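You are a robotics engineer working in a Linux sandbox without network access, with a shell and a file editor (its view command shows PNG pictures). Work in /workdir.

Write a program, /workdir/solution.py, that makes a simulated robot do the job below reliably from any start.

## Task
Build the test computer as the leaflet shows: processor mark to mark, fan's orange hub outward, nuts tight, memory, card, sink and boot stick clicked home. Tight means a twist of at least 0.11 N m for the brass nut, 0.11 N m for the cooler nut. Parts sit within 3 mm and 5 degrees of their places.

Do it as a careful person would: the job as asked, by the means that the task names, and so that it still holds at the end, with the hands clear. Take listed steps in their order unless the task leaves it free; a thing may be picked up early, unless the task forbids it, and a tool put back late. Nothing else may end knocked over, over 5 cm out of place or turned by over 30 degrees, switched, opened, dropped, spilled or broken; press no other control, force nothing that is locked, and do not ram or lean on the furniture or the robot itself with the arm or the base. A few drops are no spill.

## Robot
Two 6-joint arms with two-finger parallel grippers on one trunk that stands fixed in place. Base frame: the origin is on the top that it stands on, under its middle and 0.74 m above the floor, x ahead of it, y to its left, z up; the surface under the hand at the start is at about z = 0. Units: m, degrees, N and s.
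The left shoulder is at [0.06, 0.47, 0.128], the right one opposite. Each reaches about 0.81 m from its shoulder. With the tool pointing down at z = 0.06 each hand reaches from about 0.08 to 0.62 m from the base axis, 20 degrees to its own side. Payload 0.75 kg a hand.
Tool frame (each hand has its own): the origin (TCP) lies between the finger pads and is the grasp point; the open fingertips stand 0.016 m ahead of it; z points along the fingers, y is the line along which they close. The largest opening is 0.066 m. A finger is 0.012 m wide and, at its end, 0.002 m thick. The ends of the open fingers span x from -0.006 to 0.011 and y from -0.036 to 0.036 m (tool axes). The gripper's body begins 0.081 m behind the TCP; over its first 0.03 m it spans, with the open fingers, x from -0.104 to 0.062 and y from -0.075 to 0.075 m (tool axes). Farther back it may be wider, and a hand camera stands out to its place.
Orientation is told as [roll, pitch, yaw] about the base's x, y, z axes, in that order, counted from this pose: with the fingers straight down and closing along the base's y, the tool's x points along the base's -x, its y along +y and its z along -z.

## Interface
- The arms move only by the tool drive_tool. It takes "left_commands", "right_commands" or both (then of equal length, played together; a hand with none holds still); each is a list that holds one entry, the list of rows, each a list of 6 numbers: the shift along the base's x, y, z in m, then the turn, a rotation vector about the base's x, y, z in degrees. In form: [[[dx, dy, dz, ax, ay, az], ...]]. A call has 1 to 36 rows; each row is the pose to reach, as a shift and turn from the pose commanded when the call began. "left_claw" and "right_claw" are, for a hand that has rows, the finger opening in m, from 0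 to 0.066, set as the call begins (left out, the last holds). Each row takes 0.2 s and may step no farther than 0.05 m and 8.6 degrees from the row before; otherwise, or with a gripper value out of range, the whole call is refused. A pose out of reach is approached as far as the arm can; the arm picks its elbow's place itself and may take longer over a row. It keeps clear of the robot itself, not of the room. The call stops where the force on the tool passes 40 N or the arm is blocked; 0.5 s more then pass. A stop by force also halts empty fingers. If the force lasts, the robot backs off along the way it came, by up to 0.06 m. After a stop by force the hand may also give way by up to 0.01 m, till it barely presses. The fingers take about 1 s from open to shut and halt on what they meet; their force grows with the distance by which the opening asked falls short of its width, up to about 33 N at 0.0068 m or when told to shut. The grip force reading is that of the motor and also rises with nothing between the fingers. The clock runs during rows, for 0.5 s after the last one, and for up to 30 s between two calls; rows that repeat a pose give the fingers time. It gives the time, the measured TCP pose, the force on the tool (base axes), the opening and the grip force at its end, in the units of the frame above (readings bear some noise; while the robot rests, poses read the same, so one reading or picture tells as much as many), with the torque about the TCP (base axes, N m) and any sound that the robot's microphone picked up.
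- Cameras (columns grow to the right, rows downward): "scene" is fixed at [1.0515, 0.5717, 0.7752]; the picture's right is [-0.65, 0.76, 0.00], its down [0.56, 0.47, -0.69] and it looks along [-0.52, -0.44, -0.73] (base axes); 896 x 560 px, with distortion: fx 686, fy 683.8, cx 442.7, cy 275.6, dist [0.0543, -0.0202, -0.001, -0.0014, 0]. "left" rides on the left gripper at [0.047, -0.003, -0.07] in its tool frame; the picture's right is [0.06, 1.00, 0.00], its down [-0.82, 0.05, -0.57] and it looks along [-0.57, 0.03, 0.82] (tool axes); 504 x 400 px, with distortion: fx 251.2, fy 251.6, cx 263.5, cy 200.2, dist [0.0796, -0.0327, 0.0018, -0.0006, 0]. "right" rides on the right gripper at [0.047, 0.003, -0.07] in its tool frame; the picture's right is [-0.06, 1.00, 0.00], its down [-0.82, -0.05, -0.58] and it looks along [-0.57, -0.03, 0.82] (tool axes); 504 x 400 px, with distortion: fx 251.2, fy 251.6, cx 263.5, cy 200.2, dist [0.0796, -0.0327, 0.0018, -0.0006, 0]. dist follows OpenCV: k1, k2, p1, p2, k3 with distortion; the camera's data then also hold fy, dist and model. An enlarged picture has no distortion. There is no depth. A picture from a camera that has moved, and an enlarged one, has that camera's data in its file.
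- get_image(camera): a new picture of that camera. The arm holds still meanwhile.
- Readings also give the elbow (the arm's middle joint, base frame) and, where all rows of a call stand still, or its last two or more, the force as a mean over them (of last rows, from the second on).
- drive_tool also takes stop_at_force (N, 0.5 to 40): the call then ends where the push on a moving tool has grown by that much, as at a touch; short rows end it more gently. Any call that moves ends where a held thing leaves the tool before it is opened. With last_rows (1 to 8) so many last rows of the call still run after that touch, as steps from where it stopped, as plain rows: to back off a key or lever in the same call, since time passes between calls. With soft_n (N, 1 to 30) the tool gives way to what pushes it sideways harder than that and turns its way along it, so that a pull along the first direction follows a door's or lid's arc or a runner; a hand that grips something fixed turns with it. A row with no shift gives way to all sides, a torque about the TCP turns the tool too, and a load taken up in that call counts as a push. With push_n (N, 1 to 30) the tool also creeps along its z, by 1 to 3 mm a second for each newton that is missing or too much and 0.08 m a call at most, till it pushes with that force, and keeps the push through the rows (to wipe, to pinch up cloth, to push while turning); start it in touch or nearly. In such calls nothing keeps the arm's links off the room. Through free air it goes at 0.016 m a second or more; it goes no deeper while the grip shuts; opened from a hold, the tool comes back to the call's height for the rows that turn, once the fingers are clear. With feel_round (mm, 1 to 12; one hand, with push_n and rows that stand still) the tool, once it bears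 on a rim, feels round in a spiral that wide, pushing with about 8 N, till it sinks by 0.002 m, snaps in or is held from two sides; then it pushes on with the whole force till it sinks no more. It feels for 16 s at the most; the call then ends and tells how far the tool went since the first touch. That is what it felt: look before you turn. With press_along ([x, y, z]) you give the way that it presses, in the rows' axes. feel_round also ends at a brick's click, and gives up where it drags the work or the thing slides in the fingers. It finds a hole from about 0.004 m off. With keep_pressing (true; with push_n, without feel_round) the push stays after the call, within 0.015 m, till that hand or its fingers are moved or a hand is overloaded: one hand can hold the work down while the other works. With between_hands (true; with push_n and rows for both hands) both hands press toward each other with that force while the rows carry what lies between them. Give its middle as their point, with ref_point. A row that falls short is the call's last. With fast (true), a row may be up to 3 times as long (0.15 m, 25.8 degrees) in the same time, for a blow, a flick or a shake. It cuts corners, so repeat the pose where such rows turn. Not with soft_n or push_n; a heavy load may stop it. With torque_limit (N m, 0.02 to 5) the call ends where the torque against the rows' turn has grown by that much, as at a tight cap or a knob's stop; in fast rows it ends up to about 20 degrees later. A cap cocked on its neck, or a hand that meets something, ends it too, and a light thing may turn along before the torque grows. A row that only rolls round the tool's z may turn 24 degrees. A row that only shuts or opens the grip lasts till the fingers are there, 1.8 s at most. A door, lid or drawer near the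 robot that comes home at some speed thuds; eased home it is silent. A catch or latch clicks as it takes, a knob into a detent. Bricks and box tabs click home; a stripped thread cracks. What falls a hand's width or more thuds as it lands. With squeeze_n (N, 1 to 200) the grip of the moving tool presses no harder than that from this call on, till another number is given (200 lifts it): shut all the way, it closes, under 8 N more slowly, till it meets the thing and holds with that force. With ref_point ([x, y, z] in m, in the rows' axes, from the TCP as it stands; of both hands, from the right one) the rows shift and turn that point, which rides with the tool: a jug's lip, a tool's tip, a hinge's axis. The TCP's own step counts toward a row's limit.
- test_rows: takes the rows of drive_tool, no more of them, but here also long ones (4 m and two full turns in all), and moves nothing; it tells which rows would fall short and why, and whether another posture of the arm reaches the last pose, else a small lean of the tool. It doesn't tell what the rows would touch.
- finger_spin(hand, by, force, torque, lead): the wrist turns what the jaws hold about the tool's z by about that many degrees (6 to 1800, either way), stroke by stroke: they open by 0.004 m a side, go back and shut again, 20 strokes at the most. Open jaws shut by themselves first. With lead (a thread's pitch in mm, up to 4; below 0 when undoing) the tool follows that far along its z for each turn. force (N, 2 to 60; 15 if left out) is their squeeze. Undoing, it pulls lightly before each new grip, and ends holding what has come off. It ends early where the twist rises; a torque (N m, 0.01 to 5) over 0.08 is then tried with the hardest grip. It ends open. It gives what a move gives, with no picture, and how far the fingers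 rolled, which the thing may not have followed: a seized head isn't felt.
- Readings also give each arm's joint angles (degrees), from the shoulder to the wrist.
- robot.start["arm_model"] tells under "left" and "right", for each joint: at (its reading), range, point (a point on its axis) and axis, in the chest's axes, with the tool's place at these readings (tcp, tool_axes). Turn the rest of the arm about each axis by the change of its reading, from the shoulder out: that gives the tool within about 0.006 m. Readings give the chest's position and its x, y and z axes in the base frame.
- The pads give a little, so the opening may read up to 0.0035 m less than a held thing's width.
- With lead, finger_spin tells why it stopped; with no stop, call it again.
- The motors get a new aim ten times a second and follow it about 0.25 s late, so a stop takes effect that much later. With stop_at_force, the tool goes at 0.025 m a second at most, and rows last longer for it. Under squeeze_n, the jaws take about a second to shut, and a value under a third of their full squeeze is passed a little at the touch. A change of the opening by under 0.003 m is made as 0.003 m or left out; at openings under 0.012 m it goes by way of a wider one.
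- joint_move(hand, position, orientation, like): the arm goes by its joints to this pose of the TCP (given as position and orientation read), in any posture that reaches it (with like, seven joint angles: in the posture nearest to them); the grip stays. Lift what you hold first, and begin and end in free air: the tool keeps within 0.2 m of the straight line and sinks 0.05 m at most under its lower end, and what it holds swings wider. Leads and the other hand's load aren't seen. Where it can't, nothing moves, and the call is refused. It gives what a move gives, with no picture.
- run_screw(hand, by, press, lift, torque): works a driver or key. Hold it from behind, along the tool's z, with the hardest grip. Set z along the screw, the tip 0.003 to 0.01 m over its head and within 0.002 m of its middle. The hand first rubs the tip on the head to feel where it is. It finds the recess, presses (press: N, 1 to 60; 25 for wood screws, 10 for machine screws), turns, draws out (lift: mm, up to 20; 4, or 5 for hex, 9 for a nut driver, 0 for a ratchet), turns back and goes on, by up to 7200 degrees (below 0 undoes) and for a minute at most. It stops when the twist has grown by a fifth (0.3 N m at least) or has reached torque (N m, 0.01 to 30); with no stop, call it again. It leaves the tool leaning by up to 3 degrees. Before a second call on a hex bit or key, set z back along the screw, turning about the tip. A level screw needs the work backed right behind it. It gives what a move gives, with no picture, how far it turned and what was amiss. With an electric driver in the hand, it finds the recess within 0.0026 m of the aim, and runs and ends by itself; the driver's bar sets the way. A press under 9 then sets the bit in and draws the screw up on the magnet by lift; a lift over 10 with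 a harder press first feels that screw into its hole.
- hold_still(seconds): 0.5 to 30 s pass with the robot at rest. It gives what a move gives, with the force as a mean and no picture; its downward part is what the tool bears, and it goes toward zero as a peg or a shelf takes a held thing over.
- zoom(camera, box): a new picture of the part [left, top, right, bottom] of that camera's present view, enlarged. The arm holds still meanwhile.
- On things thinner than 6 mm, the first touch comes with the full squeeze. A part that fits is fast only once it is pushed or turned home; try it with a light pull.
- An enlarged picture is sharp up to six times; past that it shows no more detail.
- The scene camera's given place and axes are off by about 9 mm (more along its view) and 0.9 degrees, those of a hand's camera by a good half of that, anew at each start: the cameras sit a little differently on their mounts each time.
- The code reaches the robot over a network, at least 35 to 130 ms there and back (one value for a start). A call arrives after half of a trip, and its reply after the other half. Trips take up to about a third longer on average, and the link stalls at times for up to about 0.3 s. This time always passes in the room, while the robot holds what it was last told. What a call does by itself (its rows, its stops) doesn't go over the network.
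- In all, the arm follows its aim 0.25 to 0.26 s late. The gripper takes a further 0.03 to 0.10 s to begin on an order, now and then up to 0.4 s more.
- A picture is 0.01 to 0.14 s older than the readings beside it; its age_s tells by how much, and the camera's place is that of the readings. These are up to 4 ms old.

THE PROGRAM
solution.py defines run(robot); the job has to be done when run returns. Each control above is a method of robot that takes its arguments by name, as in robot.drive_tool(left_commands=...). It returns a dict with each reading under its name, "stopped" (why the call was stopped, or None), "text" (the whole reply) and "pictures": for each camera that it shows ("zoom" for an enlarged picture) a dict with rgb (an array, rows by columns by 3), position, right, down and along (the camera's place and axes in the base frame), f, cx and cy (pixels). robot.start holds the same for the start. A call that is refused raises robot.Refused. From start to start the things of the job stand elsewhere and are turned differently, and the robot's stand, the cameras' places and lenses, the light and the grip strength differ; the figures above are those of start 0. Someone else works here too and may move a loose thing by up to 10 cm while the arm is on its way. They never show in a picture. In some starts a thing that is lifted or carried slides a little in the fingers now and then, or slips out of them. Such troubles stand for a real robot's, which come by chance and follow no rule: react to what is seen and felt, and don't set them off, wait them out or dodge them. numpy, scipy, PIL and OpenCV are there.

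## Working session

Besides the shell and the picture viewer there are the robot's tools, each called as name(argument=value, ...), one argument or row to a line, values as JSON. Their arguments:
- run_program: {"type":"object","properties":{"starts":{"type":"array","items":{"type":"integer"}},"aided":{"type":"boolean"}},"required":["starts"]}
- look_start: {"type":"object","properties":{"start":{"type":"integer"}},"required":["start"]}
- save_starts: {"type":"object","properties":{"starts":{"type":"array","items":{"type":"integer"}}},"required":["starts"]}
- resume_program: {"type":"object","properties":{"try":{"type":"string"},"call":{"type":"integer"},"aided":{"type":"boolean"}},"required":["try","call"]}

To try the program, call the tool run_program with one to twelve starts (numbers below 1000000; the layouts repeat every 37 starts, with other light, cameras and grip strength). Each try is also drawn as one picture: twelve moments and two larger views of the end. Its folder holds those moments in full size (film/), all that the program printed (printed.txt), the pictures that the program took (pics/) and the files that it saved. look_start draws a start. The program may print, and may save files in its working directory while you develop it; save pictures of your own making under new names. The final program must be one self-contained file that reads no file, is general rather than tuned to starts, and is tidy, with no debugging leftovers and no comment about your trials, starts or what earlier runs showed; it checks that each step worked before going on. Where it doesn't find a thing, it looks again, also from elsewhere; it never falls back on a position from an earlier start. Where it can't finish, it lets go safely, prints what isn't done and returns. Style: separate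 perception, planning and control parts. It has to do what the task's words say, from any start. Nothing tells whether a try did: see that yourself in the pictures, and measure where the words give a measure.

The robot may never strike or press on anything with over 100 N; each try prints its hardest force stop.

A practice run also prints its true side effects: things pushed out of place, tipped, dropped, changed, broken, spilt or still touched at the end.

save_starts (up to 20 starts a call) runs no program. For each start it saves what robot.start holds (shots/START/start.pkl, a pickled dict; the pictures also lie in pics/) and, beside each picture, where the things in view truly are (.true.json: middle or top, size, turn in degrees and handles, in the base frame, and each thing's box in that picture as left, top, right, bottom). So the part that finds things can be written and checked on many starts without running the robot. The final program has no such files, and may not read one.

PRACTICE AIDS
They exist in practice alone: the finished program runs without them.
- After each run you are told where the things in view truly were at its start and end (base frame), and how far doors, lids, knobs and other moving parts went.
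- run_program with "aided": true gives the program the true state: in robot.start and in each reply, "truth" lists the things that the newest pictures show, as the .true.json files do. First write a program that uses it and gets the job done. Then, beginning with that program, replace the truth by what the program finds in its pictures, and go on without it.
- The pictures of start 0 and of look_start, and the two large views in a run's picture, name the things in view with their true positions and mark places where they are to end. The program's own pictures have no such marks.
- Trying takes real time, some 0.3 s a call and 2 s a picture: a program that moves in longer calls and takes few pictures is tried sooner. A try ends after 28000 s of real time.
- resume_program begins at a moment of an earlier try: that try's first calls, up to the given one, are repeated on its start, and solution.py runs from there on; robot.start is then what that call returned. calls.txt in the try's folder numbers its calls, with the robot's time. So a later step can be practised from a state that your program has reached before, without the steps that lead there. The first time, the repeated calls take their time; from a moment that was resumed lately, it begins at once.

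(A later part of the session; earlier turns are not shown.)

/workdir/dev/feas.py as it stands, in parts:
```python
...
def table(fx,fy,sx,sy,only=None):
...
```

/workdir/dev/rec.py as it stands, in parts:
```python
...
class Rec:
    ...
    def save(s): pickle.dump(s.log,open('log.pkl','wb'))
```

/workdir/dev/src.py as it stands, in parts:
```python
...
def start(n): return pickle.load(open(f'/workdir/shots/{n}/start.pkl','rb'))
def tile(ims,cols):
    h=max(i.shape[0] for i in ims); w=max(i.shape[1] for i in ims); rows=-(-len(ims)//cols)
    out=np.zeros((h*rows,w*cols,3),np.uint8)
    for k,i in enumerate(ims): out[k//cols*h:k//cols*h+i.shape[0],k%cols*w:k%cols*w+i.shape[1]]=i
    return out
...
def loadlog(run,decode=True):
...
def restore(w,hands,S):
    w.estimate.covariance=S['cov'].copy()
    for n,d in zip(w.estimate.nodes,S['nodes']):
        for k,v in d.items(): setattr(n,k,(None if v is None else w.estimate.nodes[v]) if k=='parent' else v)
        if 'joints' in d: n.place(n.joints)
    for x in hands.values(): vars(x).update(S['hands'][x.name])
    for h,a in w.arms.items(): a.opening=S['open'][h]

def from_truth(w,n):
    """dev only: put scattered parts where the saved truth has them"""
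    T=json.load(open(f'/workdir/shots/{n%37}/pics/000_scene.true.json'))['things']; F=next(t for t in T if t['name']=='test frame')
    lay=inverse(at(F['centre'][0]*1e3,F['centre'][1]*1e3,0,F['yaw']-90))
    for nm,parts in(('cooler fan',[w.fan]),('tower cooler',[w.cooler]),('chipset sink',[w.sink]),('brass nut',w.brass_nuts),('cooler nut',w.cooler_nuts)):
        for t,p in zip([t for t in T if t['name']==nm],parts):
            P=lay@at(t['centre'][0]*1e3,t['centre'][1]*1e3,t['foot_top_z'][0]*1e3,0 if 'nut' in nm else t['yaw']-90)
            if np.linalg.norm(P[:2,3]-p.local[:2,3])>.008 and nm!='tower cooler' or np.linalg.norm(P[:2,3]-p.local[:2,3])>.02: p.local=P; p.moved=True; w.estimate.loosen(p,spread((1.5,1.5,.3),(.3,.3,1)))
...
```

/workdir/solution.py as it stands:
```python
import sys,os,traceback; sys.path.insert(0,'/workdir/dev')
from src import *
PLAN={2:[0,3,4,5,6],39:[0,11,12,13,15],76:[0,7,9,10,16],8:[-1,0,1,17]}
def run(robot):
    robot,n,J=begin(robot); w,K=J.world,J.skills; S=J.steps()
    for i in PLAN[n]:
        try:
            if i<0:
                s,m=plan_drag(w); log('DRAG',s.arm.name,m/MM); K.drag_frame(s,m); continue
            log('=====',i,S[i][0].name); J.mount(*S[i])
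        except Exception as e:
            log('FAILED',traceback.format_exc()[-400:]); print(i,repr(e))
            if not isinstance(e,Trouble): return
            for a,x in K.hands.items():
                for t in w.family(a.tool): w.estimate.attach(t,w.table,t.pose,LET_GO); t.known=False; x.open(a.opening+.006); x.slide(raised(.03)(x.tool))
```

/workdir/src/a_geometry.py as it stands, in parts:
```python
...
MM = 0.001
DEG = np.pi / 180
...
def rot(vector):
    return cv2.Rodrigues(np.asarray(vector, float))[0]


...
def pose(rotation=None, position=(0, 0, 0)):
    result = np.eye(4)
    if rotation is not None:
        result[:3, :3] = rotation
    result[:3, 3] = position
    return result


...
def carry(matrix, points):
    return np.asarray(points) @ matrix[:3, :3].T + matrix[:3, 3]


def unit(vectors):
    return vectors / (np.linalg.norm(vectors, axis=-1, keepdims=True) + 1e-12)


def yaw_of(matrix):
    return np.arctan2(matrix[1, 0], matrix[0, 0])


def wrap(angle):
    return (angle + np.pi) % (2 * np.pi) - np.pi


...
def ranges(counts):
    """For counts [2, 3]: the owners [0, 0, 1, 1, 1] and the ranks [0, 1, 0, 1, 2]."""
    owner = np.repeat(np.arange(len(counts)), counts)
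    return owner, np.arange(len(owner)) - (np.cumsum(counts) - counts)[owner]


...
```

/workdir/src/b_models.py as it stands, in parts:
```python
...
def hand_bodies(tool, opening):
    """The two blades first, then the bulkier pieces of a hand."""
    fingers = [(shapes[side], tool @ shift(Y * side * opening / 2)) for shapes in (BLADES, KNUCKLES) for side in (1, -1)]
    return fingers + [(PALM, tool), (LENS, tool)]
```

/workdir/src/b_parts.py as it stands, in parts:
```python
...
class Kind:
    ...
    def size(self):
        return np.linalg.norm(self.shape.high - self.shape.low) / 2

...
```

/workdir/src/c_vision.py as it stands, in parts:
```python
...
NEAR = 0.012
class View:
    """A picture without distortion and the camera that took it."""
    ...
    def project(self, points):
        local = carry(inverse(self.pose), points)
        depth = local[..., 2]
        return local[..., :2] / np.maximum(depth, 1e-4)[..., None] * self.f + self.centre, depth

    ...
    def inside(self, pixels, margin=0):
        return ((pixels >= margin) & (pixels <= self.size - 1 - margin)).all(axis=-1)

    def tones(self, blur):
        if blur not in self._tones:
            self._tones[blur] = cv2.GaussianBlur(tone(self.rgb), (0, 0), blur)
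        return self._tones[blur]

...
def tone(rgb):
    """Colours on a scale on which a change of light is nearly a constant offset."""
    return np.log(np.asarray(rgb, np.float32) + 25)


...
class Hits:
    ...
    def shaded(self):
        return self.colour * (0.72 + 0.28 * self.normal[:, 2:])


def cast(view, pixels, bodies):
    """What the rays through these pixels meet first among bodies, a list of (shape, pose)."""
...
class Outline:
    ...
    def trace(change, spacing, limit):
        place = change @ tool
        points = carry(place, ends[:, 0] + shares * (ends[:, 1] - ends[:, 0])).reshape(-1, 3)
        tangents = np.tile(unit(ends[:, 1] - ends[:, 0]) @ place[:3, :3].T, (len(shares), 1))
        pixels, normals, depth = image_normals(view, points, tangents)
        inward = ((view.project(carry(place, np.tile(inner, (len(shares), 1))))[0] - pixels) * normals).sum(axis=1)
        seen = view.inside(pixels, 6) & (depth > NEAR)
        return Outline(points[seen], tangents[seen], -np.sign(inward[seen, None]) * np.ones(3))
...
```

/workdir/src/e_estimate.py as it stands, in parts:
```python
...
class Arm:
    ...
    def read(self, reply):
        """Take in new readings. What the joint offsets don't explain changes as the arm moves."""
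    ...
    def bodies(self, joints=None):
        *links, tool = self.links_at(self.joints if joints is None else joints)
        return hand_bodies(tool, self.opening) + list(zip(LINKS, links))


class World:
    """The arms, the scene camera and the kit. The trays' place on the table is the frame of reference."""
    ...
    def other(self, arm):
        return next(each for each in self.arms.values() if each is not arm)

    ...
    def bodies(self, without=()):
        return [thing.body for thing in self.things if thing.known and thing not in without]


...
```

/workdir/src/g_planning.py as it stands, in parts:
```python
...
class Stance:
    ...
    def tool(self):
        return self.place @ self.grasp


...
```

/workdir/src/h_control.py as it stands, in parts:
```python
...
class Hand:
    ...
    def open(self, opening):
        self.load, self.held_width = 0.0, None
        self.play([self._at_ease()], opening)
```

```bash
cd /workdir && cat src/a_geometry.py | sed -n 1,216p; grep -n "^def \|^class \|^[A-Z_, ]* =" src/d_kinematics.py; cat dev/feas.py
```

```text
from copy import copy
from dataclasses import dataclass, field, replace
from functools import cache, cached_property
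from itertools import product

import cv2
import numpy as np
from scipy.spatial import ConvexHull
from scipy.spatial.transform import Rotation

# ======================================================================================
# Geometry
# ======================================================================================

MM = 0.001
DEG = np.pi / 180
X, Y, Z = np.eye(3)
DOWN = np.diag([-1.0, 1.0, -1.0])


def rot(vector):
    return cv2.Rodrigues(np.asarray(vector, float))[0]


def rotvec(matrix):
    return Rotation.from_matrix(matrix[:3, :3]).as_rotvec()


def pose(rotation=None, position=(0, 0, 0)):
    result = np.eye(4)
    if rotation is not None:
        result[:3, :3] = rotation
    result[:3, 3] = position
    return result


def at(x=0.0, y=0.0, z=0.0, yaw=0.0):
    """A pose given in millimetres and degrees."""
    return pose(rot(Z * yaw * DEG), np.array([x, y, z]) * MM)


def shift(vector):
    return pose(None, vector)


def turn_about(vector, centre):
    rotation = rot(vector)
    return pose(rotation, centre - rotation @ centre)


def inverse(matrix):
    return pose(matrix[:3, :3].T, -matrix[:3, :3].T @ matrix[:3, 3])


def carry(matrix, points):
    return np.asarray(points) @ matrix[:3, :3].T + matrix[:3, 3]


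def unit(vectors):
    return vectors / (np.linalg.norm(vectors, axis=-1, keepdims=True) + 1e-12)


def yaw_of(matrix):
    return np.arctan2(matrix[1, 0], matrix[0, 0])


def wrap(angle):
    return (angle + np.pi) % (2 * np.pi) - np.pi


def difference(start, end):
    """Shift and rotation vector that lead from one pose to another."""
    return end[:3, 3] - start[:3, 3], rotvec(end[:3, :3] @ start[:3, :3].T)


def between(start, end, share):
    move, turn = difference(start, end)
    return pose(rot(turn * share) @ start[:3, :3], start[:3, 3] + move * share)


def upright(place, model):
    """A pose at the height and tilt of a model pose, with the position and heading of another."""
    move, turn = difference(model, place)
    return pose(rot(Z * turn[2]) @ model[:3, :3], model[:3, 3] + move * [1, 1, 0])


def ranges(counts):
    """For counts [2, 3]: the owners [0, 0, 1, 1, 1] and the ranks [0, 1, 0, 1, 2]."""
    owner = np.repeat(np.arange(len(counts)), counts)
    return owner, np.arange(len(owner)) - (np.cumsum(counts) - counts)[owner]


@dataclass
class Solid:
    """A convex piece of a thing: its corners in millimetres and its colour."""
    corners: np.ndarray
    colour: tuple
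    exact: bool = True


def box(xs, ys, zs, colour, exact=True):
    return Solid(np.array([[x, y, z] for x in xs for y in ys for z in zs], float), colour, exact)


def bevelled(xs, ys, zs, colour, bevel):
    corners = box(xs, ys, zs, colour).corners
    inward = -np.sign(corners - corners.mean(axis=0)) * bevel
    return Solid(np.concatenate([corners + inward * (1 - axis) for axis in (X, Y, Z)]), colour)


def rod(centre, radius, span, colour, axis=2, sides=20, exact=True):
    """A cylinder along one axis; centre holds the two other coordinates in cyclic order."""
    angles = (np.arange(sides) + 0.5) * 2 * np.pi / sides
    corners = np.array([[centre[0] + radius * np.cos(a), centre[1] + radius * np.sin(a), end]
                        for end in span for a in angles])
    return Solid(np.roll(corners, axis + 1, axis=1), colour, exact)


def walls(xs, ys, zs, thickness, colour):
    """Four walls inside the given outline."""
    (x0, x1), (y0, y1), t = xs, ys, thickness
    return [box((x0, x0 + t), ys, zs, colour), box((x1 - t, x1), ys, zs, colour),
            box(xs, (y0, y0 + t), zs, colour), box(xs, (y1 - t, y1), zs, colour)]


def about(middle, half):
    return middle - half, middle + half


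class Shape:
    """A rigid thing as a union of convex solids, with their planes and edges in metres."""

    def __init__(self, solids):
        planes, counts, ends, normals, owners, bounds = [], [], [], [], [], []
        for index, solid in enumerate(solids):
            corners = solid.corners * MM
            hull = ConvexHull(corners)
            alike = np.abs(hull.equations[:, None] - hull.equations[None]).max(axis=2) < 1e-6
            face = alike.argmax(axis=1)
            planes.append(hull.equations[np.unique(face)])
            counts.append(len(planes[-1]))
            bounds.append(box(*zip(corners.min(axis=0), corners.max(axis=0)), None).corners)
            if not solid.exact:
                continue
            facet, corner = np.nonzero(face[:, None] < face[hull.neighbors])
            pairs = hull.simplices[facet[:, None], (corner[:, None] + [1, 2]) % 3]
            ends.append(corners[pairs])
            normals.append(hull.equations[np.c_[facet, hull.neighbors[facet, corner]], :3])
            owners.append(np.full(len(pairs), index))
        self.solids = solids
        self.planes = np.concatenate(planes)
        self.plane_count = np.array(counts)
        self.first_plane = np.cumsum(counts) - self.plane_count
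        self.bounds = np.array(bounds)
        self.colours = np.array([solid.colour for solid in solids], float)
        self.edge_ends = np.concatenate(ends) if ends else np.zeros((0, 2, 3))
        self.edge_normals = np.concatenate(normals) if ends else np.zeros((0, 2, 3))
        self.edge_owner = np.concatenate(owners) if ends else np.zeros(0, int)
        self.low = self.bounds.min(axis=(0, 1))
        self.high = self.bounds.max(axis=(0, 1))
        self.corners = box(*zip(self.low, self.high), None).corners
        self.box = np.c_[self.corners, np.ones(8)].T
        self.middles, self.halves = self.bounds.mean(axis=1), np.ptp(self.bounds, axis=1) / 2

    def top_near(self, point):
        """The height of the highest solid within a fingertip of a point of the ground plan."""
        near = (np.abs(self.middles[:, :2] - point) < self.halves[:, :2] + 2 * MM).all(axis=1)
        return (self.middles + self.halves)[near, 2].max()

    @cached_property
    def skin(self):
        """Points all over the surface, closer together on small solids."""
        points = []
        for solid in self.solids:
            spacing = np.clip(np.ptp(solid.corners, axis=0).max() / 14, 3, 12)
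            found = []
            for triangle in solid.corners[ConvexHull(solid.corners).simplices]:
                count = int(np.ptp(triangle, axis=0).max() / spacing * 1.5) + 1
                shares = np.array([(a, b, count - a - b) for a in range(count + 1) for b in range(count + 1 - a)])
                found.append(shares / count @ triangle)
            found = np.concatenate(found)
            points += [solid.corners, found[np.unique(np.round(found / spacing), axis=0, return_index=True)[1]]]
        return np.concatenate(points) * MM


def gap(points, bodies, reach):
    """About the least distance from points to bodies, a list of (shape, pose): at most reach, negative inside."""
    if not bodies:
        return reach
    points = np.ascontiguousarray(points.T)
    corners = np.array([place[:3] for _, place in bodies]) @ np.array([shape.box for shape, _ in bodies])
    apart = np.maximum(corners.min(axis=2) - points.max(axis=1), points.min(axis=1) - corners.max(axis=2)).max(axis=1)
    for index in np.argsort(apart):
        margin = max(reach, 0)
        if apart[index] > margin:
            break
        shape, place = bodies[index]
        local = place[:3, :3].T @ (points - place[:3, 3:])
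        local = local[:, ((local > shape.low[:, None] - margin) & (local < shape.high[:, None] + margin)).all(axis=0)]
        if not local.size:
            continue
        near = True
        for axis, coordinates in enumerate(local):
            near = near & (np.abs(coordinates - shape.middles[:, axis, None]) < shape.halves[:, axis, None] + margin)
        solid, point = np.nonzero(near)
        if len(solid):
            counts = shape.plane_count[solid]
            pair, rank = ranges(counts)
            planes = shape.planes[shape.first_plane[solid][pair] + rank]
            outside = np.einsum("ij,ji->i", planes[:, :3], local[:, point[pair]]) + planes[:, 3]
            reach = min(reach, np.maximum.reduceat(outside, np.cumsum(counts) - counts).min())
    return reach


def skin(bodies, step=1):
    return np.concatenate([carry(place, shape.skin[::step]) for shape, place in bodies])
5:SIDES = {"left": 1, "right": -1}
6:SHOULDER = np.array([0.06, 0.47, 0.128])
7:UPPER_ARM, FOREARM, WRIST = np.array([0.05955, 0, 0.3]), 0.3, 0.1997
8:FULL_STRETCH = 0.601
9:JOINT_LOW, JOINT_HIGH = np.radians([[-170, -98, 10, -170, 14, -170], [170, 66, 170, 170, 122, 170]])
10:LINK_WEIGHTS = 9.81 * np.array([0.8, 0.79, 0.32, 0.41, 0.7])
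14:class Posture:
36:def posture(joints):
48:def solve(tools):
63:def read_tool(reply, name):
69:def read_joints(reply, name):
from src import *
def steps(w):
    F,B=w.frame,w.board
    return [('board',w.board,Seat(F,at(0,-42,25.6))),('nutA',w.brass_nuts[0],Seat(B,at(-80,-100,0))),('nutB',w.brass_nuts[1],Seat(B,at(82,100,0))),
     ('coin',w.coin,Seat(B,at(83,-5,2))),('sink',w.sink,Seat(B,at(79,45,1.15))),('cpu',w.processor,Seat(B,at(20,0,2.8))),('cf',w.contact_frame,Seat(B,at(20,0,0))),
     ('cooler',w.cooler,Seat(B,at(20,0,7.4))),('cn+',w.cooler_nuts[0],Seat(w.cooler,at(0,52,11))),('cn-',w.cooler_nuts[1],Seat(w.cooler,at(0,-52,11))),
     ('fan',w.fan,Seat(w.cooler,at(0,-33,27))),('mem2',w.memory[0],Seat(B,at(21,-86.2,1.5))),('mem0',w.memory[1],Seat(B,at(21,-104.2,1.5))),('card',w.card,Seat(B,at(-80,20,2))),
     ('nutP',w.brass_nuts[2],Seat(F,at(-66,89,140))),('boot',w.boot_stick,Seat(B,at(83,-45.5,2))),('dr1',w.drives[0],Seat(F,at(55,115,14))),('dr2',w.drives[1],Seat(F,at(55,145,14)))]
def lean(s): return np.degrees(np.arccos(-s.tool[2,2]))
def table(fx,fy,sx,sy,only=None):
    w=World(start(0)); w.stand.local=at(-fx,-fy); w.frame.local=at(sx,sy); out=[]; t=time.time(); total=0
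    for name,th,seat in steps(w):
        if not only or name in only:
            t1=time.time()
            try:
                r=plan_route(w,th,seat); total+=r.cost
                o=f'{name}:{"".join(s.arm.name[0] for s in r.stances[::2])}{"^" if r.in_air else ""}{r.cost:.0f}/{r.stances[-1].cost:.0f}@{lean(r.stances[-1]):.0f}'
            except Trouble: o=name+':NONE'; total+=80
            if 'nut' in th.name:
                try: s,a=plan_stroke(w,th,seat); o+=f'[{s.arm.name[0]}{a/DEG:.0f}@{lean(s):.0f} {s.cost:.0f}]'; total+=s.cost
                except Trouble: o+='[NONE]'; total+=80
            out.append(o+(f'({time.time()-t1:.0f}s)' if time.time()-t1>4 else ''))
        th.parent,th.local=seat.base,seat.local
    print(f'{fx} {fy} {sx} {sy} total {total:.0f} {time.time()-t:.0f}s:',' '.join(out),flush=True)
if __name__=='__main__':
    for a in sys.argv[1:]: table(*map(int,a.split(',')))
```

```bash
cd /workdir
mkdir -p bak && cp -r src bak/src_013 && ls runs/010_start0 | head -20; cat > /tmp/c1.py <<'E'
from src import *
for n in (0,1,3,5,9,12):
    L=loadlog(f'010_start{n}'); S=pickle.load(open(f'/workdir/runs/010_start{n}/snaps.pkl','rb'))
    print(n,[(i,k.get('camera'),k.get('box')) for i,(nm,k,r) in enumerate(L) if nm in('zoom','get_image')],sorted(S) if isinstance(S,dict) else len(S))
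    if n==0: k=sorted(S)[0]; print(S[k].keys(),len(S[k]['nodes']))
print(len(World(start(0)).estimate.nodes))
E
./py /tmp/c1.py | cut -c1-700
```

```text
calls.txt
film
film.png
log.pkl
ov
pics
printed.txt
snaps.pkl
solution.py
0 [(5, 'scene', [51, 26, 477, 292]), (6, 'scene', [175, 110, 896, 560]), (7, 'scene', [133, 76, 678, 417]), (9, 'left', [0, 0, 504, 400]), (11, 'left', [0, 0, 504, 400]), (13, 'left', [0, 0, 504, 400]), (16, 'right', [0, 0, 504, 400]), (18, 'right', [0, 0, 504, 400]), (20, 'right', [0, 0, 504, 400]), (23, 'scene', [353, 32, 707, 254]), (26, 'scene', [333, 25, 715, 264]), (28, 'scene', [344, 28, 715, 260]), (30, 'scene', [338, 26, 709, 258]), (32, 'scene', [337, 24, 721, 264]), (34, 'scene', [346, 32, 699, 253]), (36, 'scene', [333, 22, 722, 266]), (38, 'scene', [304, 0, 659, 222]), (41, 'scene', [297, 0, 655, 224]), (43, 'scene', [315, 3, 646, 211]), (45, 'scene', [289, 0, 659, 231]), (47, 'Traceback (most recent call last):
  File "/tmp/c1.py", line 5, in <module>
    if n==0: k=sorted(S)[0]; print(S[k].keys(),len(S[k]['nodes']))
                                   ^^^^^^^^^
AttributeError: 'tuple' object has no attribute 'keys'
```

```bash
cd /workdir && cat > /tmp/c1.py <<'E'
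from src import *
S=pickle.load(open(f'/workdir/runs/010_start0/snaps.pkl','rb')); print(sorted(S)[:12]); s=S[sorted(S)[0]]; print(type(s),[type(x) for x in s],[len(x) for x in s]); print(s[0][0] if isinstance(s[0],list) else '')
print(len(World(start(0)).estimate.nodes))
E
./py /tmp/c1.py | cut -c1-500; grep -n "snap" runs/010_start0/solution.py | cut -c1-300; python3 -c "
import json
T=json.load(open('/workdir/shots/1/pics/000_scene.true.json'))['things']
for t in T: print({k:v for k,v in t.items() if k in('name','centre','yaw','foot_top_z','size')})" | cut -c1-200
```

```text
[5, 6, 7, 9, 11, 13, 16, 18, 20, 23, 26, 28]
<class 'tuple'> [<class 'str'>, <class 'dict'>] [5, 4]

31
8:    w=World(robot.start); eyes=Eyes(robot,w); label(w,eyes); H={h:Hand(robot,w,a) for h,a in w.arms.items()}; snaps={}
14:    def snap(tag): snaps[robot.n]=(tag,dump(w,H,None)); pickle.dump(snaps,open('snaps.pkl','wb'))
16:        v=eyes.view('scene',box((-290,200),ys,(0,60),None).corners*MM); eyes.measure(v,w.table,eyes.fixtures()); snap('scene')
21:            v=eyes.view(h); eyes.measure_fingers(v,a); eyes.measure(v,w.table,eyes.fixtures(),effort=3); snap(h)
30:        x.travel(T,0.03); v=eyes.view('scene',carry(x.tool,box((-70,70),(-70,70),(-130,20),None).corners*MM)); snap('grip')
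{'name': 'test frame', 'centre': [0.45, -0.06, 0.074], 'size': [0.33, 0.21, 0.147], 'yaw': 90.0, 'foot_top_z': [0.0, 0.147]}
{'name': 'main board', 'centre': [0.517, -0.38, 0.035], 'size': [0.229, 0.191, 0.033], 'yaw': 90.0, 'foot_top_z': [0.018, 0.051]}
{'name': 'coin cell', 'centre': [0.597, 0.352, 0.014], 'size': [0.02, 0.003, 0.02], 'yaw': 90.0, 'foot_top_z': [0.004, 0.024]}
{'name': 'test processor', 'centre': [0.533, 0.175, 0.014], 'size': [0.038, 0.038, 0.005], 'yaw': 90.0, 'foot_top_z': [0.012, 0.017]}
{'name': 'contact frame', 'centre': [0.457, 0.18, 0.015], 'size': [0.056, 0.056, 0.007], 'yaw': 90.0, 'foot_top_z': [0.012, 0.019]}
{'name': 'tower cooler', 'centre': [0.36, 0.315, 0.058], 'size': [0.122, 0.087, 0.107], 'yaw': 90.0, 'foot_top_z': [0.004, 0.111]}
{'name': 'cooler fan', 'centre': [0.192, 0.219, 0.04], 'size': [0.025, 0.08, 0.08], 'yaw': -104.0, 'foot_top_z': [0.0, 0.08]}
{'name': 'slim drive', 'centre': [0.46, 0.24, 0.054], 'size': [0.01, 0.07, 0.1], 'yaw': 90.0, 'foot_top_z': [0.004, 0.104]}
{'name': 'slim drive', 'centre': [0.46, 0.28, 0.054], 'size': [0.01, 0.07, 0.1], 'yaw': 90.0, 'foot_top_z': [0.004, 0.104]}
{'name': 'brass nut', 'centre': [0.598, 0.232, 0.011], 'size': [0.016, 0.016, 0.013], 'yaw': -9.0, 'foot_top_z': [0.004, 0.017]}
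{'name': 'brass nut', 'centre': [0.595, 0.199, 0.011], 'size': [0.016, 0.016, 0.013], 'yaw': 90.0, 'foot_top_z': [0.004, 0.017]}
{'name': 'chipset sink', 'centre': [0.593, 0.311, 0.013], 'size': [0.036, 0.024, 0.017], 'yaw': -4.0, 'foot_top_z': [0.004, 0.021]}
{'name': 'cooler nut', 'centre': [0.595, 0.273, 0.011], 'size': [0.016, 0.016, 0.013], 'yaw': 90.0, 'foot_top_z': [0.004, 0.017]}
{'name': 'cooler nut', 'centre': [0.493, 0.394, 0.007], 'size': [0.016, 0.016, 0.013], 'yaw': -4.0, 'foot_top_z': [0.0, 0.013]}
{'name': 'memory stick', 'centre': [0.495, 0.321, 0.024], 'size': [0.007, 0.133, 0.04], 'yaw': 90.0, 'foot_top_z': [0.004, 0.044]}
{'name': 'memory stick', 'centre': [0.495, 0.359, 0.024], 'size': [0.007, 0.133, 0.04], 'yaw': 90.0, 'foot_top_z': [0.004, 0.044]}
```

```bash
cd /workdir && cat > /tmp/c2.py <<'E'
from src import *
def views(n):
    L=loadlog(f'010_start{n}'); S=pickle.load(open(f'/workdir/runs/010_start{n}/snaps.pkl','rb')); out=[]
    for k in sorted(S)[:9]:
        w=World(L[0][2]); restore(w,{},S[k][1]); cam=L[k][1]['camera']
        out.append((w,cam,View(L[k][2]['pictures']['zoom'],w.scene if cam=='scene' else w.arms[cam].camera)))
    return out
if __name__=='__main__':
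    ims=[]
    for n in (1,9):
        V=views(n)
        for i in (1,2,3):
            w,cam,v=V[i]
            st=3; u,vv=np.meshgrid(np.arange(1,v.size[0],st),np.arange(1,v.size[1],st)); px=np.c_[u.ravel(),vv.ravel()].astype(float)
            t=time.time(); h=cast(v,px,w.bodies()+[b for a in w.arms.values() for b in (hand_bodies(a.tool.pose,a.opening)[:4] if v.camera is a.camera else a.bodies())]); print(time.time()-t)
            ims+=[cv2.resize(v.rgb,(448,280),interpolation=cv2.INTER_AREA),cv2.resize(h.shaded().reshape(*u.shape,3).astype(np.uint8),(448,280))]
    save(tile(ims,4),'t')
E
./py /tmp/c2.py
```

```text
0.19999265670776367
0.1888260841369629
0.15024685859680176
0.12257504463195801
0.16086769104003906
0.10201191902160645
```

View /workdir/pics/t.png

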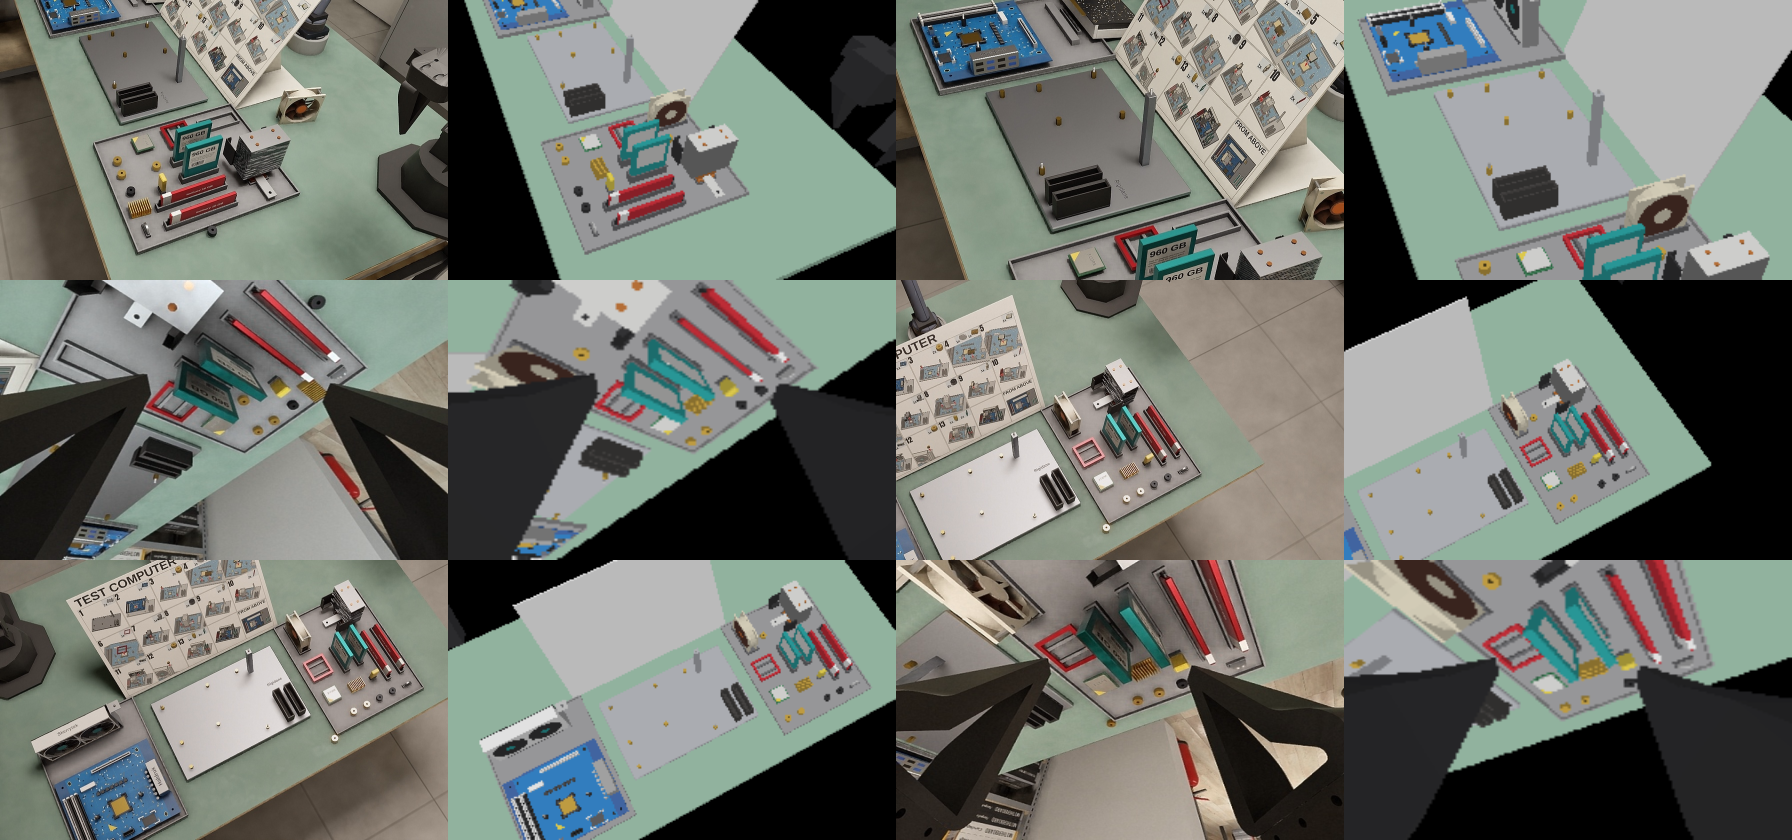

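```bash
cd /workdir && python3 - <<'E'
import re
def sub(f,a,b,n=1):
    s=open(f).read(); assert s.count(a)>=1,(f,a); assert n!=1 or s.count(a)==1,(f,a,s.count(a)); open(f,'w').write(s.replace(a,b))
# geometry: surface samples
sub('src/a_geometry.py','''        return np.concatenate(points) * MM


def gap(''','''        return np.concatenate(points) * MM

    @cached_property
    def patches(self):
        """Points spread evenly over the open surface, with their normals and the solids that they belong to."""
        hulls = [ConvexHull(solid.corners * MM) for solid in self.solids]
        triangles = np.concatenate([hull.points[hull.simplices] for hull in hulls])
        normals = np.concatenate([hull.equations[:, :3] for hull in hulls])
        owners = ranges(np.array([len(hull.simplices) for hull in hulls]))[0]
        areas = np.linalg.norm(np.cross(*(triangles[:, 1:] - triangles[:, :1]).transpose(1, 0, 2)), axis=1)
        random = np.random.default_rng(0)
        chosen = random.choice(len(areas), 3000, p=areas / areas.sum())
        points = np.einsum("ij,ijk->ik", random.dirichlet(np.ones(3), len(chosen)), triangles[chosen])
        outside = (points + 0.02 * MM * normals[chosen]) @ self.planes[:, :3].T + self.planes[:, 3]
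        bare = np.flatnonzero(np.maximum.reduceat(outside, self.first_plane, axis=1).min(axis=1) > 0)[:150]
        return points[bare], normals[chosen[bare]], owners[chosen[bare]]


def gap(''')
open('src/c_vision.py','a').write('''

def likeness(tones, expected, light, hue):
    """The log-likelihood of tones where others are expected, with some scatter in lightness and in hue."""
    miss = tones - expected
    level = miss.mean(axis=-1)
    tint = ((miss - level[..., None]) ** 2).sum(axis=-1)
    return -3.5 * np.log1p(((level / light) ** 2 + tint / hue ** 2) / 4) - np.log(light * hue ** 2)


class Clues:
    """What a view shows beyond the bodies that are known to be in it."""
    STEP = 3

    def __init__(self, view, bodies):
        self.view, self._favours = view, {}
        self.tones = view.tones(1.0)[::self.STEP, ::self.STEP]
        size = self.tones.shape[:2]
        self.pixels = np.indices(size)[::-1].reshape(2, -1).T * float(self.STEP)
        hits = cast(view, self.pixels, bodies)
        met = np.isfinite(hits.depth)
        misses = self.tones.reshape(-1, 3) - tone(hits.shaded())
        self.balance = np.median(misses[met], axis=0) if met.any() else np.zeros(3)
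        model = np.c_[tone(hits.shaded()) + self.balance, np.full((len(met), 2), (0.45, 0.15))]
        surfaces = np.unique(hits.colour @ [1, 256, 65536] + 0.5 * (hits.normal[:, 2] > 0.7), return_inverse=True)[1]
        for surface in np.flatnonzero(np.bincount(surfaces) > 300):
            chosen = surfaces == surface
            usual = np.median(misses[chosen], axis=0)
            rest = misses[chosen] - usual
            model[chosen, :3] += usual - self.balance
            model[chosen, 3] = 0.08 + 1.5 * np.median(np.abs(rest.mean(axis=1)))
            model[chosen, 4] = 0.025 + 1.5 * np.median(rest.std(axis=1))
        model = model.reshape(*size, 5).astype(np.float32)
        shifted = (np.roll(model, way, (0, 1)) for way in ((0, 0), (1, 0), (-1, 0), (0, 1), (0, -1)))
        self.known = np.max([likeness(self.tones, each[..., :3], each[..., 3], each[..., 4]) for each in shifted], axis=0)
        self.depth = hits.depth.reshape(size)

    def explain(self, body):
        """Count one more body as known."""
        depth = cast(self.view, self.pixels, [body]).depth.reshape(self.depth.shape)
        self.known[depth < self.depth] = np.inf
        self.depth, self._favours = np.minimum(self.depth, depth), {}

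    def suits(self, tones, colours):
        expected = tone(0.88 * np.asarray(colours))
        return likeness(tones, expected + self.balance, 0.4, 0.06 + 0.4 * expected.std(axis=-1))

    def favour(self, colour):
        """How much better each pixel suits a colour than what is known to be there."""
        if colour not in self._favours:
            self._favours[colour] = np.clip(self.suits(self.tones, colour) - self.known, -2.5, 2.5)
        return self._favours[colour]

    def score(self, shape, axes, positions):
        """How well the view bears out a shape with these axes at each of some positions."""
        points, normals, owners = shape.patches
        facing = np.maximum(unit(self.view.pose[:3, 3] - positions) @ (normals @ axes.T).T, 0)
        shown = facing.max(axis=0) > 0.1
        pixels, depth = self.view.project(positions[:, None] + points[shown] @ axes.T)
        column, row = np.moveaxis(np.round(np.clip(pixels, 0, self.view.size - self.STEP) / self.STEP).astype(int), -1, 0)
        weights = facing[:, shown] * (self.view.inside(pixels) & (depth > NEAR) & (depth < self.depth[row, column] + 4 * MM))
        colours, which = np.unique(shape.colours[owners[shown]], axis=0, return_inverse=True)
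        favours = np.array([self.favour(tuple(colour)) for colour in colours])
        return (favours[which.ravel(), row, column] * weights).sum(axis=1) / np.sqrt(weights.sum(axis=1) * facing.sum(axis=1) + 1e-6)


class Relief:
    """The height of some bodies over the table."""
    CELL = 2 * MM

    def __init__(self, bodies, low, high):
        self.low = low
        self.heights = np.zeros(((high - low) / self.CELL).astype(int)[::-1] + 1, np.float32)
        solids = [carry(place, solid.corners * MM) for shape, place in bodies for solid in shape.solids]
        for corners in sorted(solids, key=lambda corners: corners[:, 2].max()):
            plan = cv2.convexHull(np.round((corners[:, :2] - low) / self.CELL).astype(np.int32))
            cv2.fillConvexPoly(self.heights, plan, float(corners[:, 2].max()))

    def under(self, points):
        cells = np.clip(np.round((points[..., :2] - self.low) / self.CELL), 0, np.array(self.heights.shape[::-1]) - 1).astype(int)
        return self.heights[cells[..., 1], cells[..., 0]]


def likely_places(clues, relief, shape, attitudes, spots, count):
    """The poses that the clues bear out best, among those of a shape resting at some spots in some attitudes."""
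    view, middle = clues.view, (shape.low + shape.high) / 2
    ground = np.c_[spots, relief.under(spots)]
    spots = spots[view.inside(view.project(ground)[0], -40)]
    found = []
    for axes in attitudes if len(spots) else ():
        corners = (shape.corners - middle) @ axes.T
        heights = relief.under(spots[:, None] + np.r_[0.5 * corners[:, :2], [[0, 0]]]).max(axis=1)
        positions = (np.c_[spots, heights - corners[:, 2].min()] - axes @ middle)[heights < 0.14]
        scores = clues.score(shape, axes, positions) if len(positions) else np.zeros(0)
        found += [(scores[index], pose(axes, positions[index])) for index in np.argsort(-scores)[:40 * count]]
    found.sort(key=lambda entry: -entry[0])
    kept, size = [], np.linalg.norm(shape.high - shape.low)
    for score, place in found:
        if score < 0.25 or len(kept) == count:
            break
        if all(np.linalg.norm(carry(place, middle) - carry(other, middle)) > 0.3 * size
               or np.trace(place[:3, :3].T @ other[:3, :3]) < 2.6 for _, other in kept):
            kept.append((score, place))
    return kept
''')
E
cat > /tmp/c3.py <<'E'
import sys; sys.path.insert(0,'/tmp')
from c2 import *
LOW,HIGH=np.array([-.33,-.56]),np.array([.225,.56])
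ims=[]
for n in (0,1,3,5,9,12):
    V=views(n)
    for i in (1,3):
        w,cam,v=V[i]; from_truth(w,n); loose=w.brass_nuts+w.cooler_nuts+[w.sink,w.fan,w.cooler]
        truth={t:t.pose for t in loose}
        for t in loose: t.known=False
        t0=time.time()
        C=Clues(v,w.bodies()+[b for a in w.arms.values() for b in (hand_bodies(a.tool.pose,a.opening)[:4] if v.camera is a.camera else a.bodies())])
        out=f'{n} {cam} {time.time()-t0:.1f}s'
        for ts in ([w.cooler],[w.fan],[w.sink],w.brass_nuts,w.cooler_nuts):
            t0=time.time(); k=ts[0].kind; R=Relief(w.bodies([w.leaflet]),LOW,HIGH); sp=np.clip(k.size/3.5,3.5*MM,12*MM)
            spots=np.array(list(product(np.arange(LOW[0],HIGH[0],sp),np.arange(LOW[1],HIGH[1],sp))))
            att=[rot(Z*y*DEG) for y in np.arange(0,360/len(k.alike),20)]
            P=likely_places(C,R,k.shape,att,spots,6)
            out+=f'\n   {ts[0].name} {time.time()-t0:.1f}s: '+' '.join(f'{s:.1f}/{min(np.linalg.norm((p-truth[t])[:3,3]) for t in ts)/MM:.0f}'+(f'/{wrap(yaw_of(p)-yaw_of(truth[ts[0]]))/DEG:.0f}' if len(ts)==1 else '') for s,p in P)
            for t in ts: t.known=True; C.explain(t.body)
        print(out)
E
./py /tmp/c3.py
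```

```text
0 scene 0.2s
   tower cooler 0.9s: 1.2/259/-40 1.2/241/-140 1.1/248/-100 1.0/243/-60 1.0/195/-160 1.0/187/160
   fan 1.0s: 2.2/26/88 1.8/6/168 1.7/9/-92 1.6/44/88 1.6/19/-132 1.6/57/88
   chipset sink 1.4s: 2.4/3/40 2.4/3/160 2.2/3/120 2.0/3/0 2.0/3/80 1.3/13/40
   brass nut 0.9s: 2.3/0 2.3/1 0.9/15 0.5/8 0.5/8 0.3/7
   cooler nut 0.5s: 2.1/169 2.0/175 1.7/175 1.4/190 1.3/795 1.2/166
0 left 0.1s
   tower cooler 0.4s: 0.4/362/60 0.3/230/160 0.3/264/-80 0.3/432/60
   fan 0.4s: 
   chipset sink 0.6s: 1.5/4/0 1.2/8/160 0.9/8/60 0.8/8/120 0.4/103/160 0.3/7/160
   brass nut 0.3s: 1.4/1 1.3/0
   cooler nut 0.2s: 1.7/151 1.3/141 1.2/162 1.2/146 1.0/2 1.0/202
1 scene 0.2s
   tower cooler 0.8s: 1.9/287/0 1.9/301/40 1.8/267/-40 1.8/248/-80 1.7/287/120 1.7/287/160
   fan 0.8s: 2.4/258/34 2.2/24/54 2.1/50/-126 2.0/237/-146 2.0/263/134 2.0/275/-166
   chipset sink 1.2s: 2.5/1/-166 2.1/1/154 2.0/1/-106 1.7/1/114 1.5/29/134 1.1/16/174
   brass nut 0.7s: 2.3/1 2.2/1 2.2/69 1.0/72 0.6/8 0.4/8
   cooler nut 0.5s: 2.5/384 2.5/379 2.5/381 2.5/373 2.5/379 2.5/374
1 left 0.1s
   tower cooler 0.6s: 1.7/582/100 1.6/582/140 1.6/633/120 1.3/562/40 1.1/612/60 1.1/592/-180
   fan 0.8s: 1.5/605/134 1.4/592/134 1.1/599/-46 1.0/572/134 1.0/687/134 0.8/579/-46
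   chipset sink 1.2s: 2.3/1/174 1.7/8/94 1.7/1/-146 1.6/25/-166 1.4/7/-106 1.3/49/-166
   brass nut 0.6s: 2.0/1 1.8/1 1.7/69 0.6/8 0.6/76 0.5/74
   cooler nut 0.4s: 2.1/76 2.0/2 1.8/196 1.8/209 1.8/200 1.8/237
3 scene 0.1s
   tower cooler 0.6s: 2.1/296/-124 2.0/286/-84 2.0/286/136 2.0/296/-164 1.9/296/36 1.9/304/-24
   fan 0.7s: 2.3/373/-60 2.3/365/-160 2.3/382/120 2.3/394/-160 2.3/382/-100 2.2/382/80
   chipset sink 1.1s: 2.4/3/160 2.2/3/20 2.1/3/60 2.1/4/120 1.6/12/120 1.5/13/40
   brass nut 0.5s: 2.0/4 1.7/153 1.0/161 1.0/349 0.9/357 0.9/370
   cooler nut 0.4s: 2.5/230 2.5/224 2.5/230 2.5/224 2.5/236 2.5/230
3 left 0.1s
   tower cooler 0.9s: 1.5/496/-44 1.3/562/-44 1.2/514/-84 0.9/487/-124 0.9/572/-84 0.9/505/-4
   fan 1.1s: 0.5/79/-100 0.5/96/80 0.4/40/-100 0.4/773/-120 0.3/813/-20 0.3/68/80
   chipset sink 1.7s: 2.2/3/160 2.2/3/20 1.9/4/80 1.7/8/120 1.3/13/40 1.3/7/120
   brass nut 0.8s: 1.8/4 0.9/5 0.3/853 0.3/10
   cooler nut 0.6s: 1.8/204 1.8/196 1.8/214 1.8/213 1.8/225 1.7/209
5 scene 0.1s
   tower cooler 0.6s: 2.0/277/0 1.8/250/-100 1.8/294/40 1.7/287/-160 1.7/280/80 1.7/260/-60
   fan 0.6s: 1.8/269/-74 1.8/236/106 1.8/258/66 1.8/269/106 1.7/228/-54 1.7/258/-114
   chipset sink 1.1s: 1.9/4/0 1.6/4/60 1.6/3/160 1.5/4/120 0.7/12/120
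   brass nut 0.5s: 0.3/140 0.3/147 0.3/153 0.3/106
   cooler nut 0.4s: 2.5/511 2.5/507 2.5/498 2.5/501 2.5/500 2.5/499
5 left 0.1s
   tower cooler 0.5s: 0.8/455/20 0.8/532/20 0.7/502/160 0.6/482/-120 0.6/542/-140 0.6/512/80
   fan 0.6s: 0.4/133/-154 0.3/322/126
   chipset sink 0.9s: 2.2/4/0 1.9/3/160 1.9/3/40 1.8/3/80 1.8/18/160 1.7/9/120
   brass nut 0.5s: 2.2/1 2.0/36 1.7/0 0.5/98 0.5/8 0.4/8
   cooler nut 0.3s: 1.8/38 1.6/1 1.4/2 1.3/138 1.2/129 1.1/124
9 scene 0.1s
   tower cooler 0.5s: 2.1/274/0 2.1/264/-40 2.0/248/-100 1.8/248/-140 1.8/269/80 1.8/274/40
   fan 0.5s: 2.3/346/140 2.3/346/-40 2.1/365/140 2.1/373/-40 2.0/355/-80 2.0/355/100
   chipset sink 1.0s: 1.7/3/20 1.4/3/140 1.3/4/60 1.2/9/100 0.9/9/100 0.8/12/0
   brass nut 0.5s: 0.5/120 0.4/124
   cooler nut 0.4s: 2.5/506 2.5/502 2.5/499 2.5/493 2.5/491 2.5/492
9 left 0.1s
   tower cooler 0.5s: 1.7/644/120 1.7/592/140 1.5/592/100 1.2/535/120 1.1/552/-120 1.1/582/-160
   fan 0.6s: 1.1/452/-60 0.9/427/-60 0.7/452/120 0.7/37/60 0.7/87/60 0.6/452/80
   chipset sink 0.9s: 2.1/4/0 1.9/11/160 1.9/3/80 1.7/3/40 1.7/3/120 1.7/18/140
   brass nut 0.4s: 2.0/36 1.8/1 1.7/3 1.2/15 0.9/40 0.6/8
   cooler nut 0.3s: 1.8/195 1.8/200 1.8/201 1.7/206 1.7/222 1.6/211
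12 scene 0.1s
   tower cooler 0.5s: 0.8/243/-120 0.8/1/0 0.6/592/-160 0.5/592/-20 0.4/248/-60 0.4/316/100
   fan 0.6s: 0.7/122/0 0.6/313/-20 0.5/321/160 0.5/298/160 0.5/470/-140 0.4/285/-20
   chipset sink 1.0s: 1.2/4/20 1.1/4/120 0.9/4/60 0.9/3/160
   brass nut 0.5s: 0.8/114 0.4/86 0.3/188 0.3/111
   cooler nut 0.4s: 1.7/283 1.6/257 1.1/279 1.1/252 1.0/263 0.9/268
12 left 0.1s
   tower cooler 0.6s: 1.8/592/140 1.7/602/100 1.5/572/60 1.3/552/100 1.3/644/140 1.3/572/-140
   fan 0.7s: 1.8/435/-60 1.4/419/-60 1.3/470/-60 1.1/427/120 1.1/555/-60 1.1/452/120
   chipset sink 1.1s: 2.2/4/0 2.0/3/160 1.9/3/40 1.8/3/80 1.7/8/120 1.6/13/40
   brass nut 0.6s: 2.0/36 2.0/1 1.8/0 0.6/8 0.6/8 0.4/212
   cooler nut 0.4s: 2.1/2 2.0/75 1.8/230 1.8/235 1.8/239 1.8/244
```

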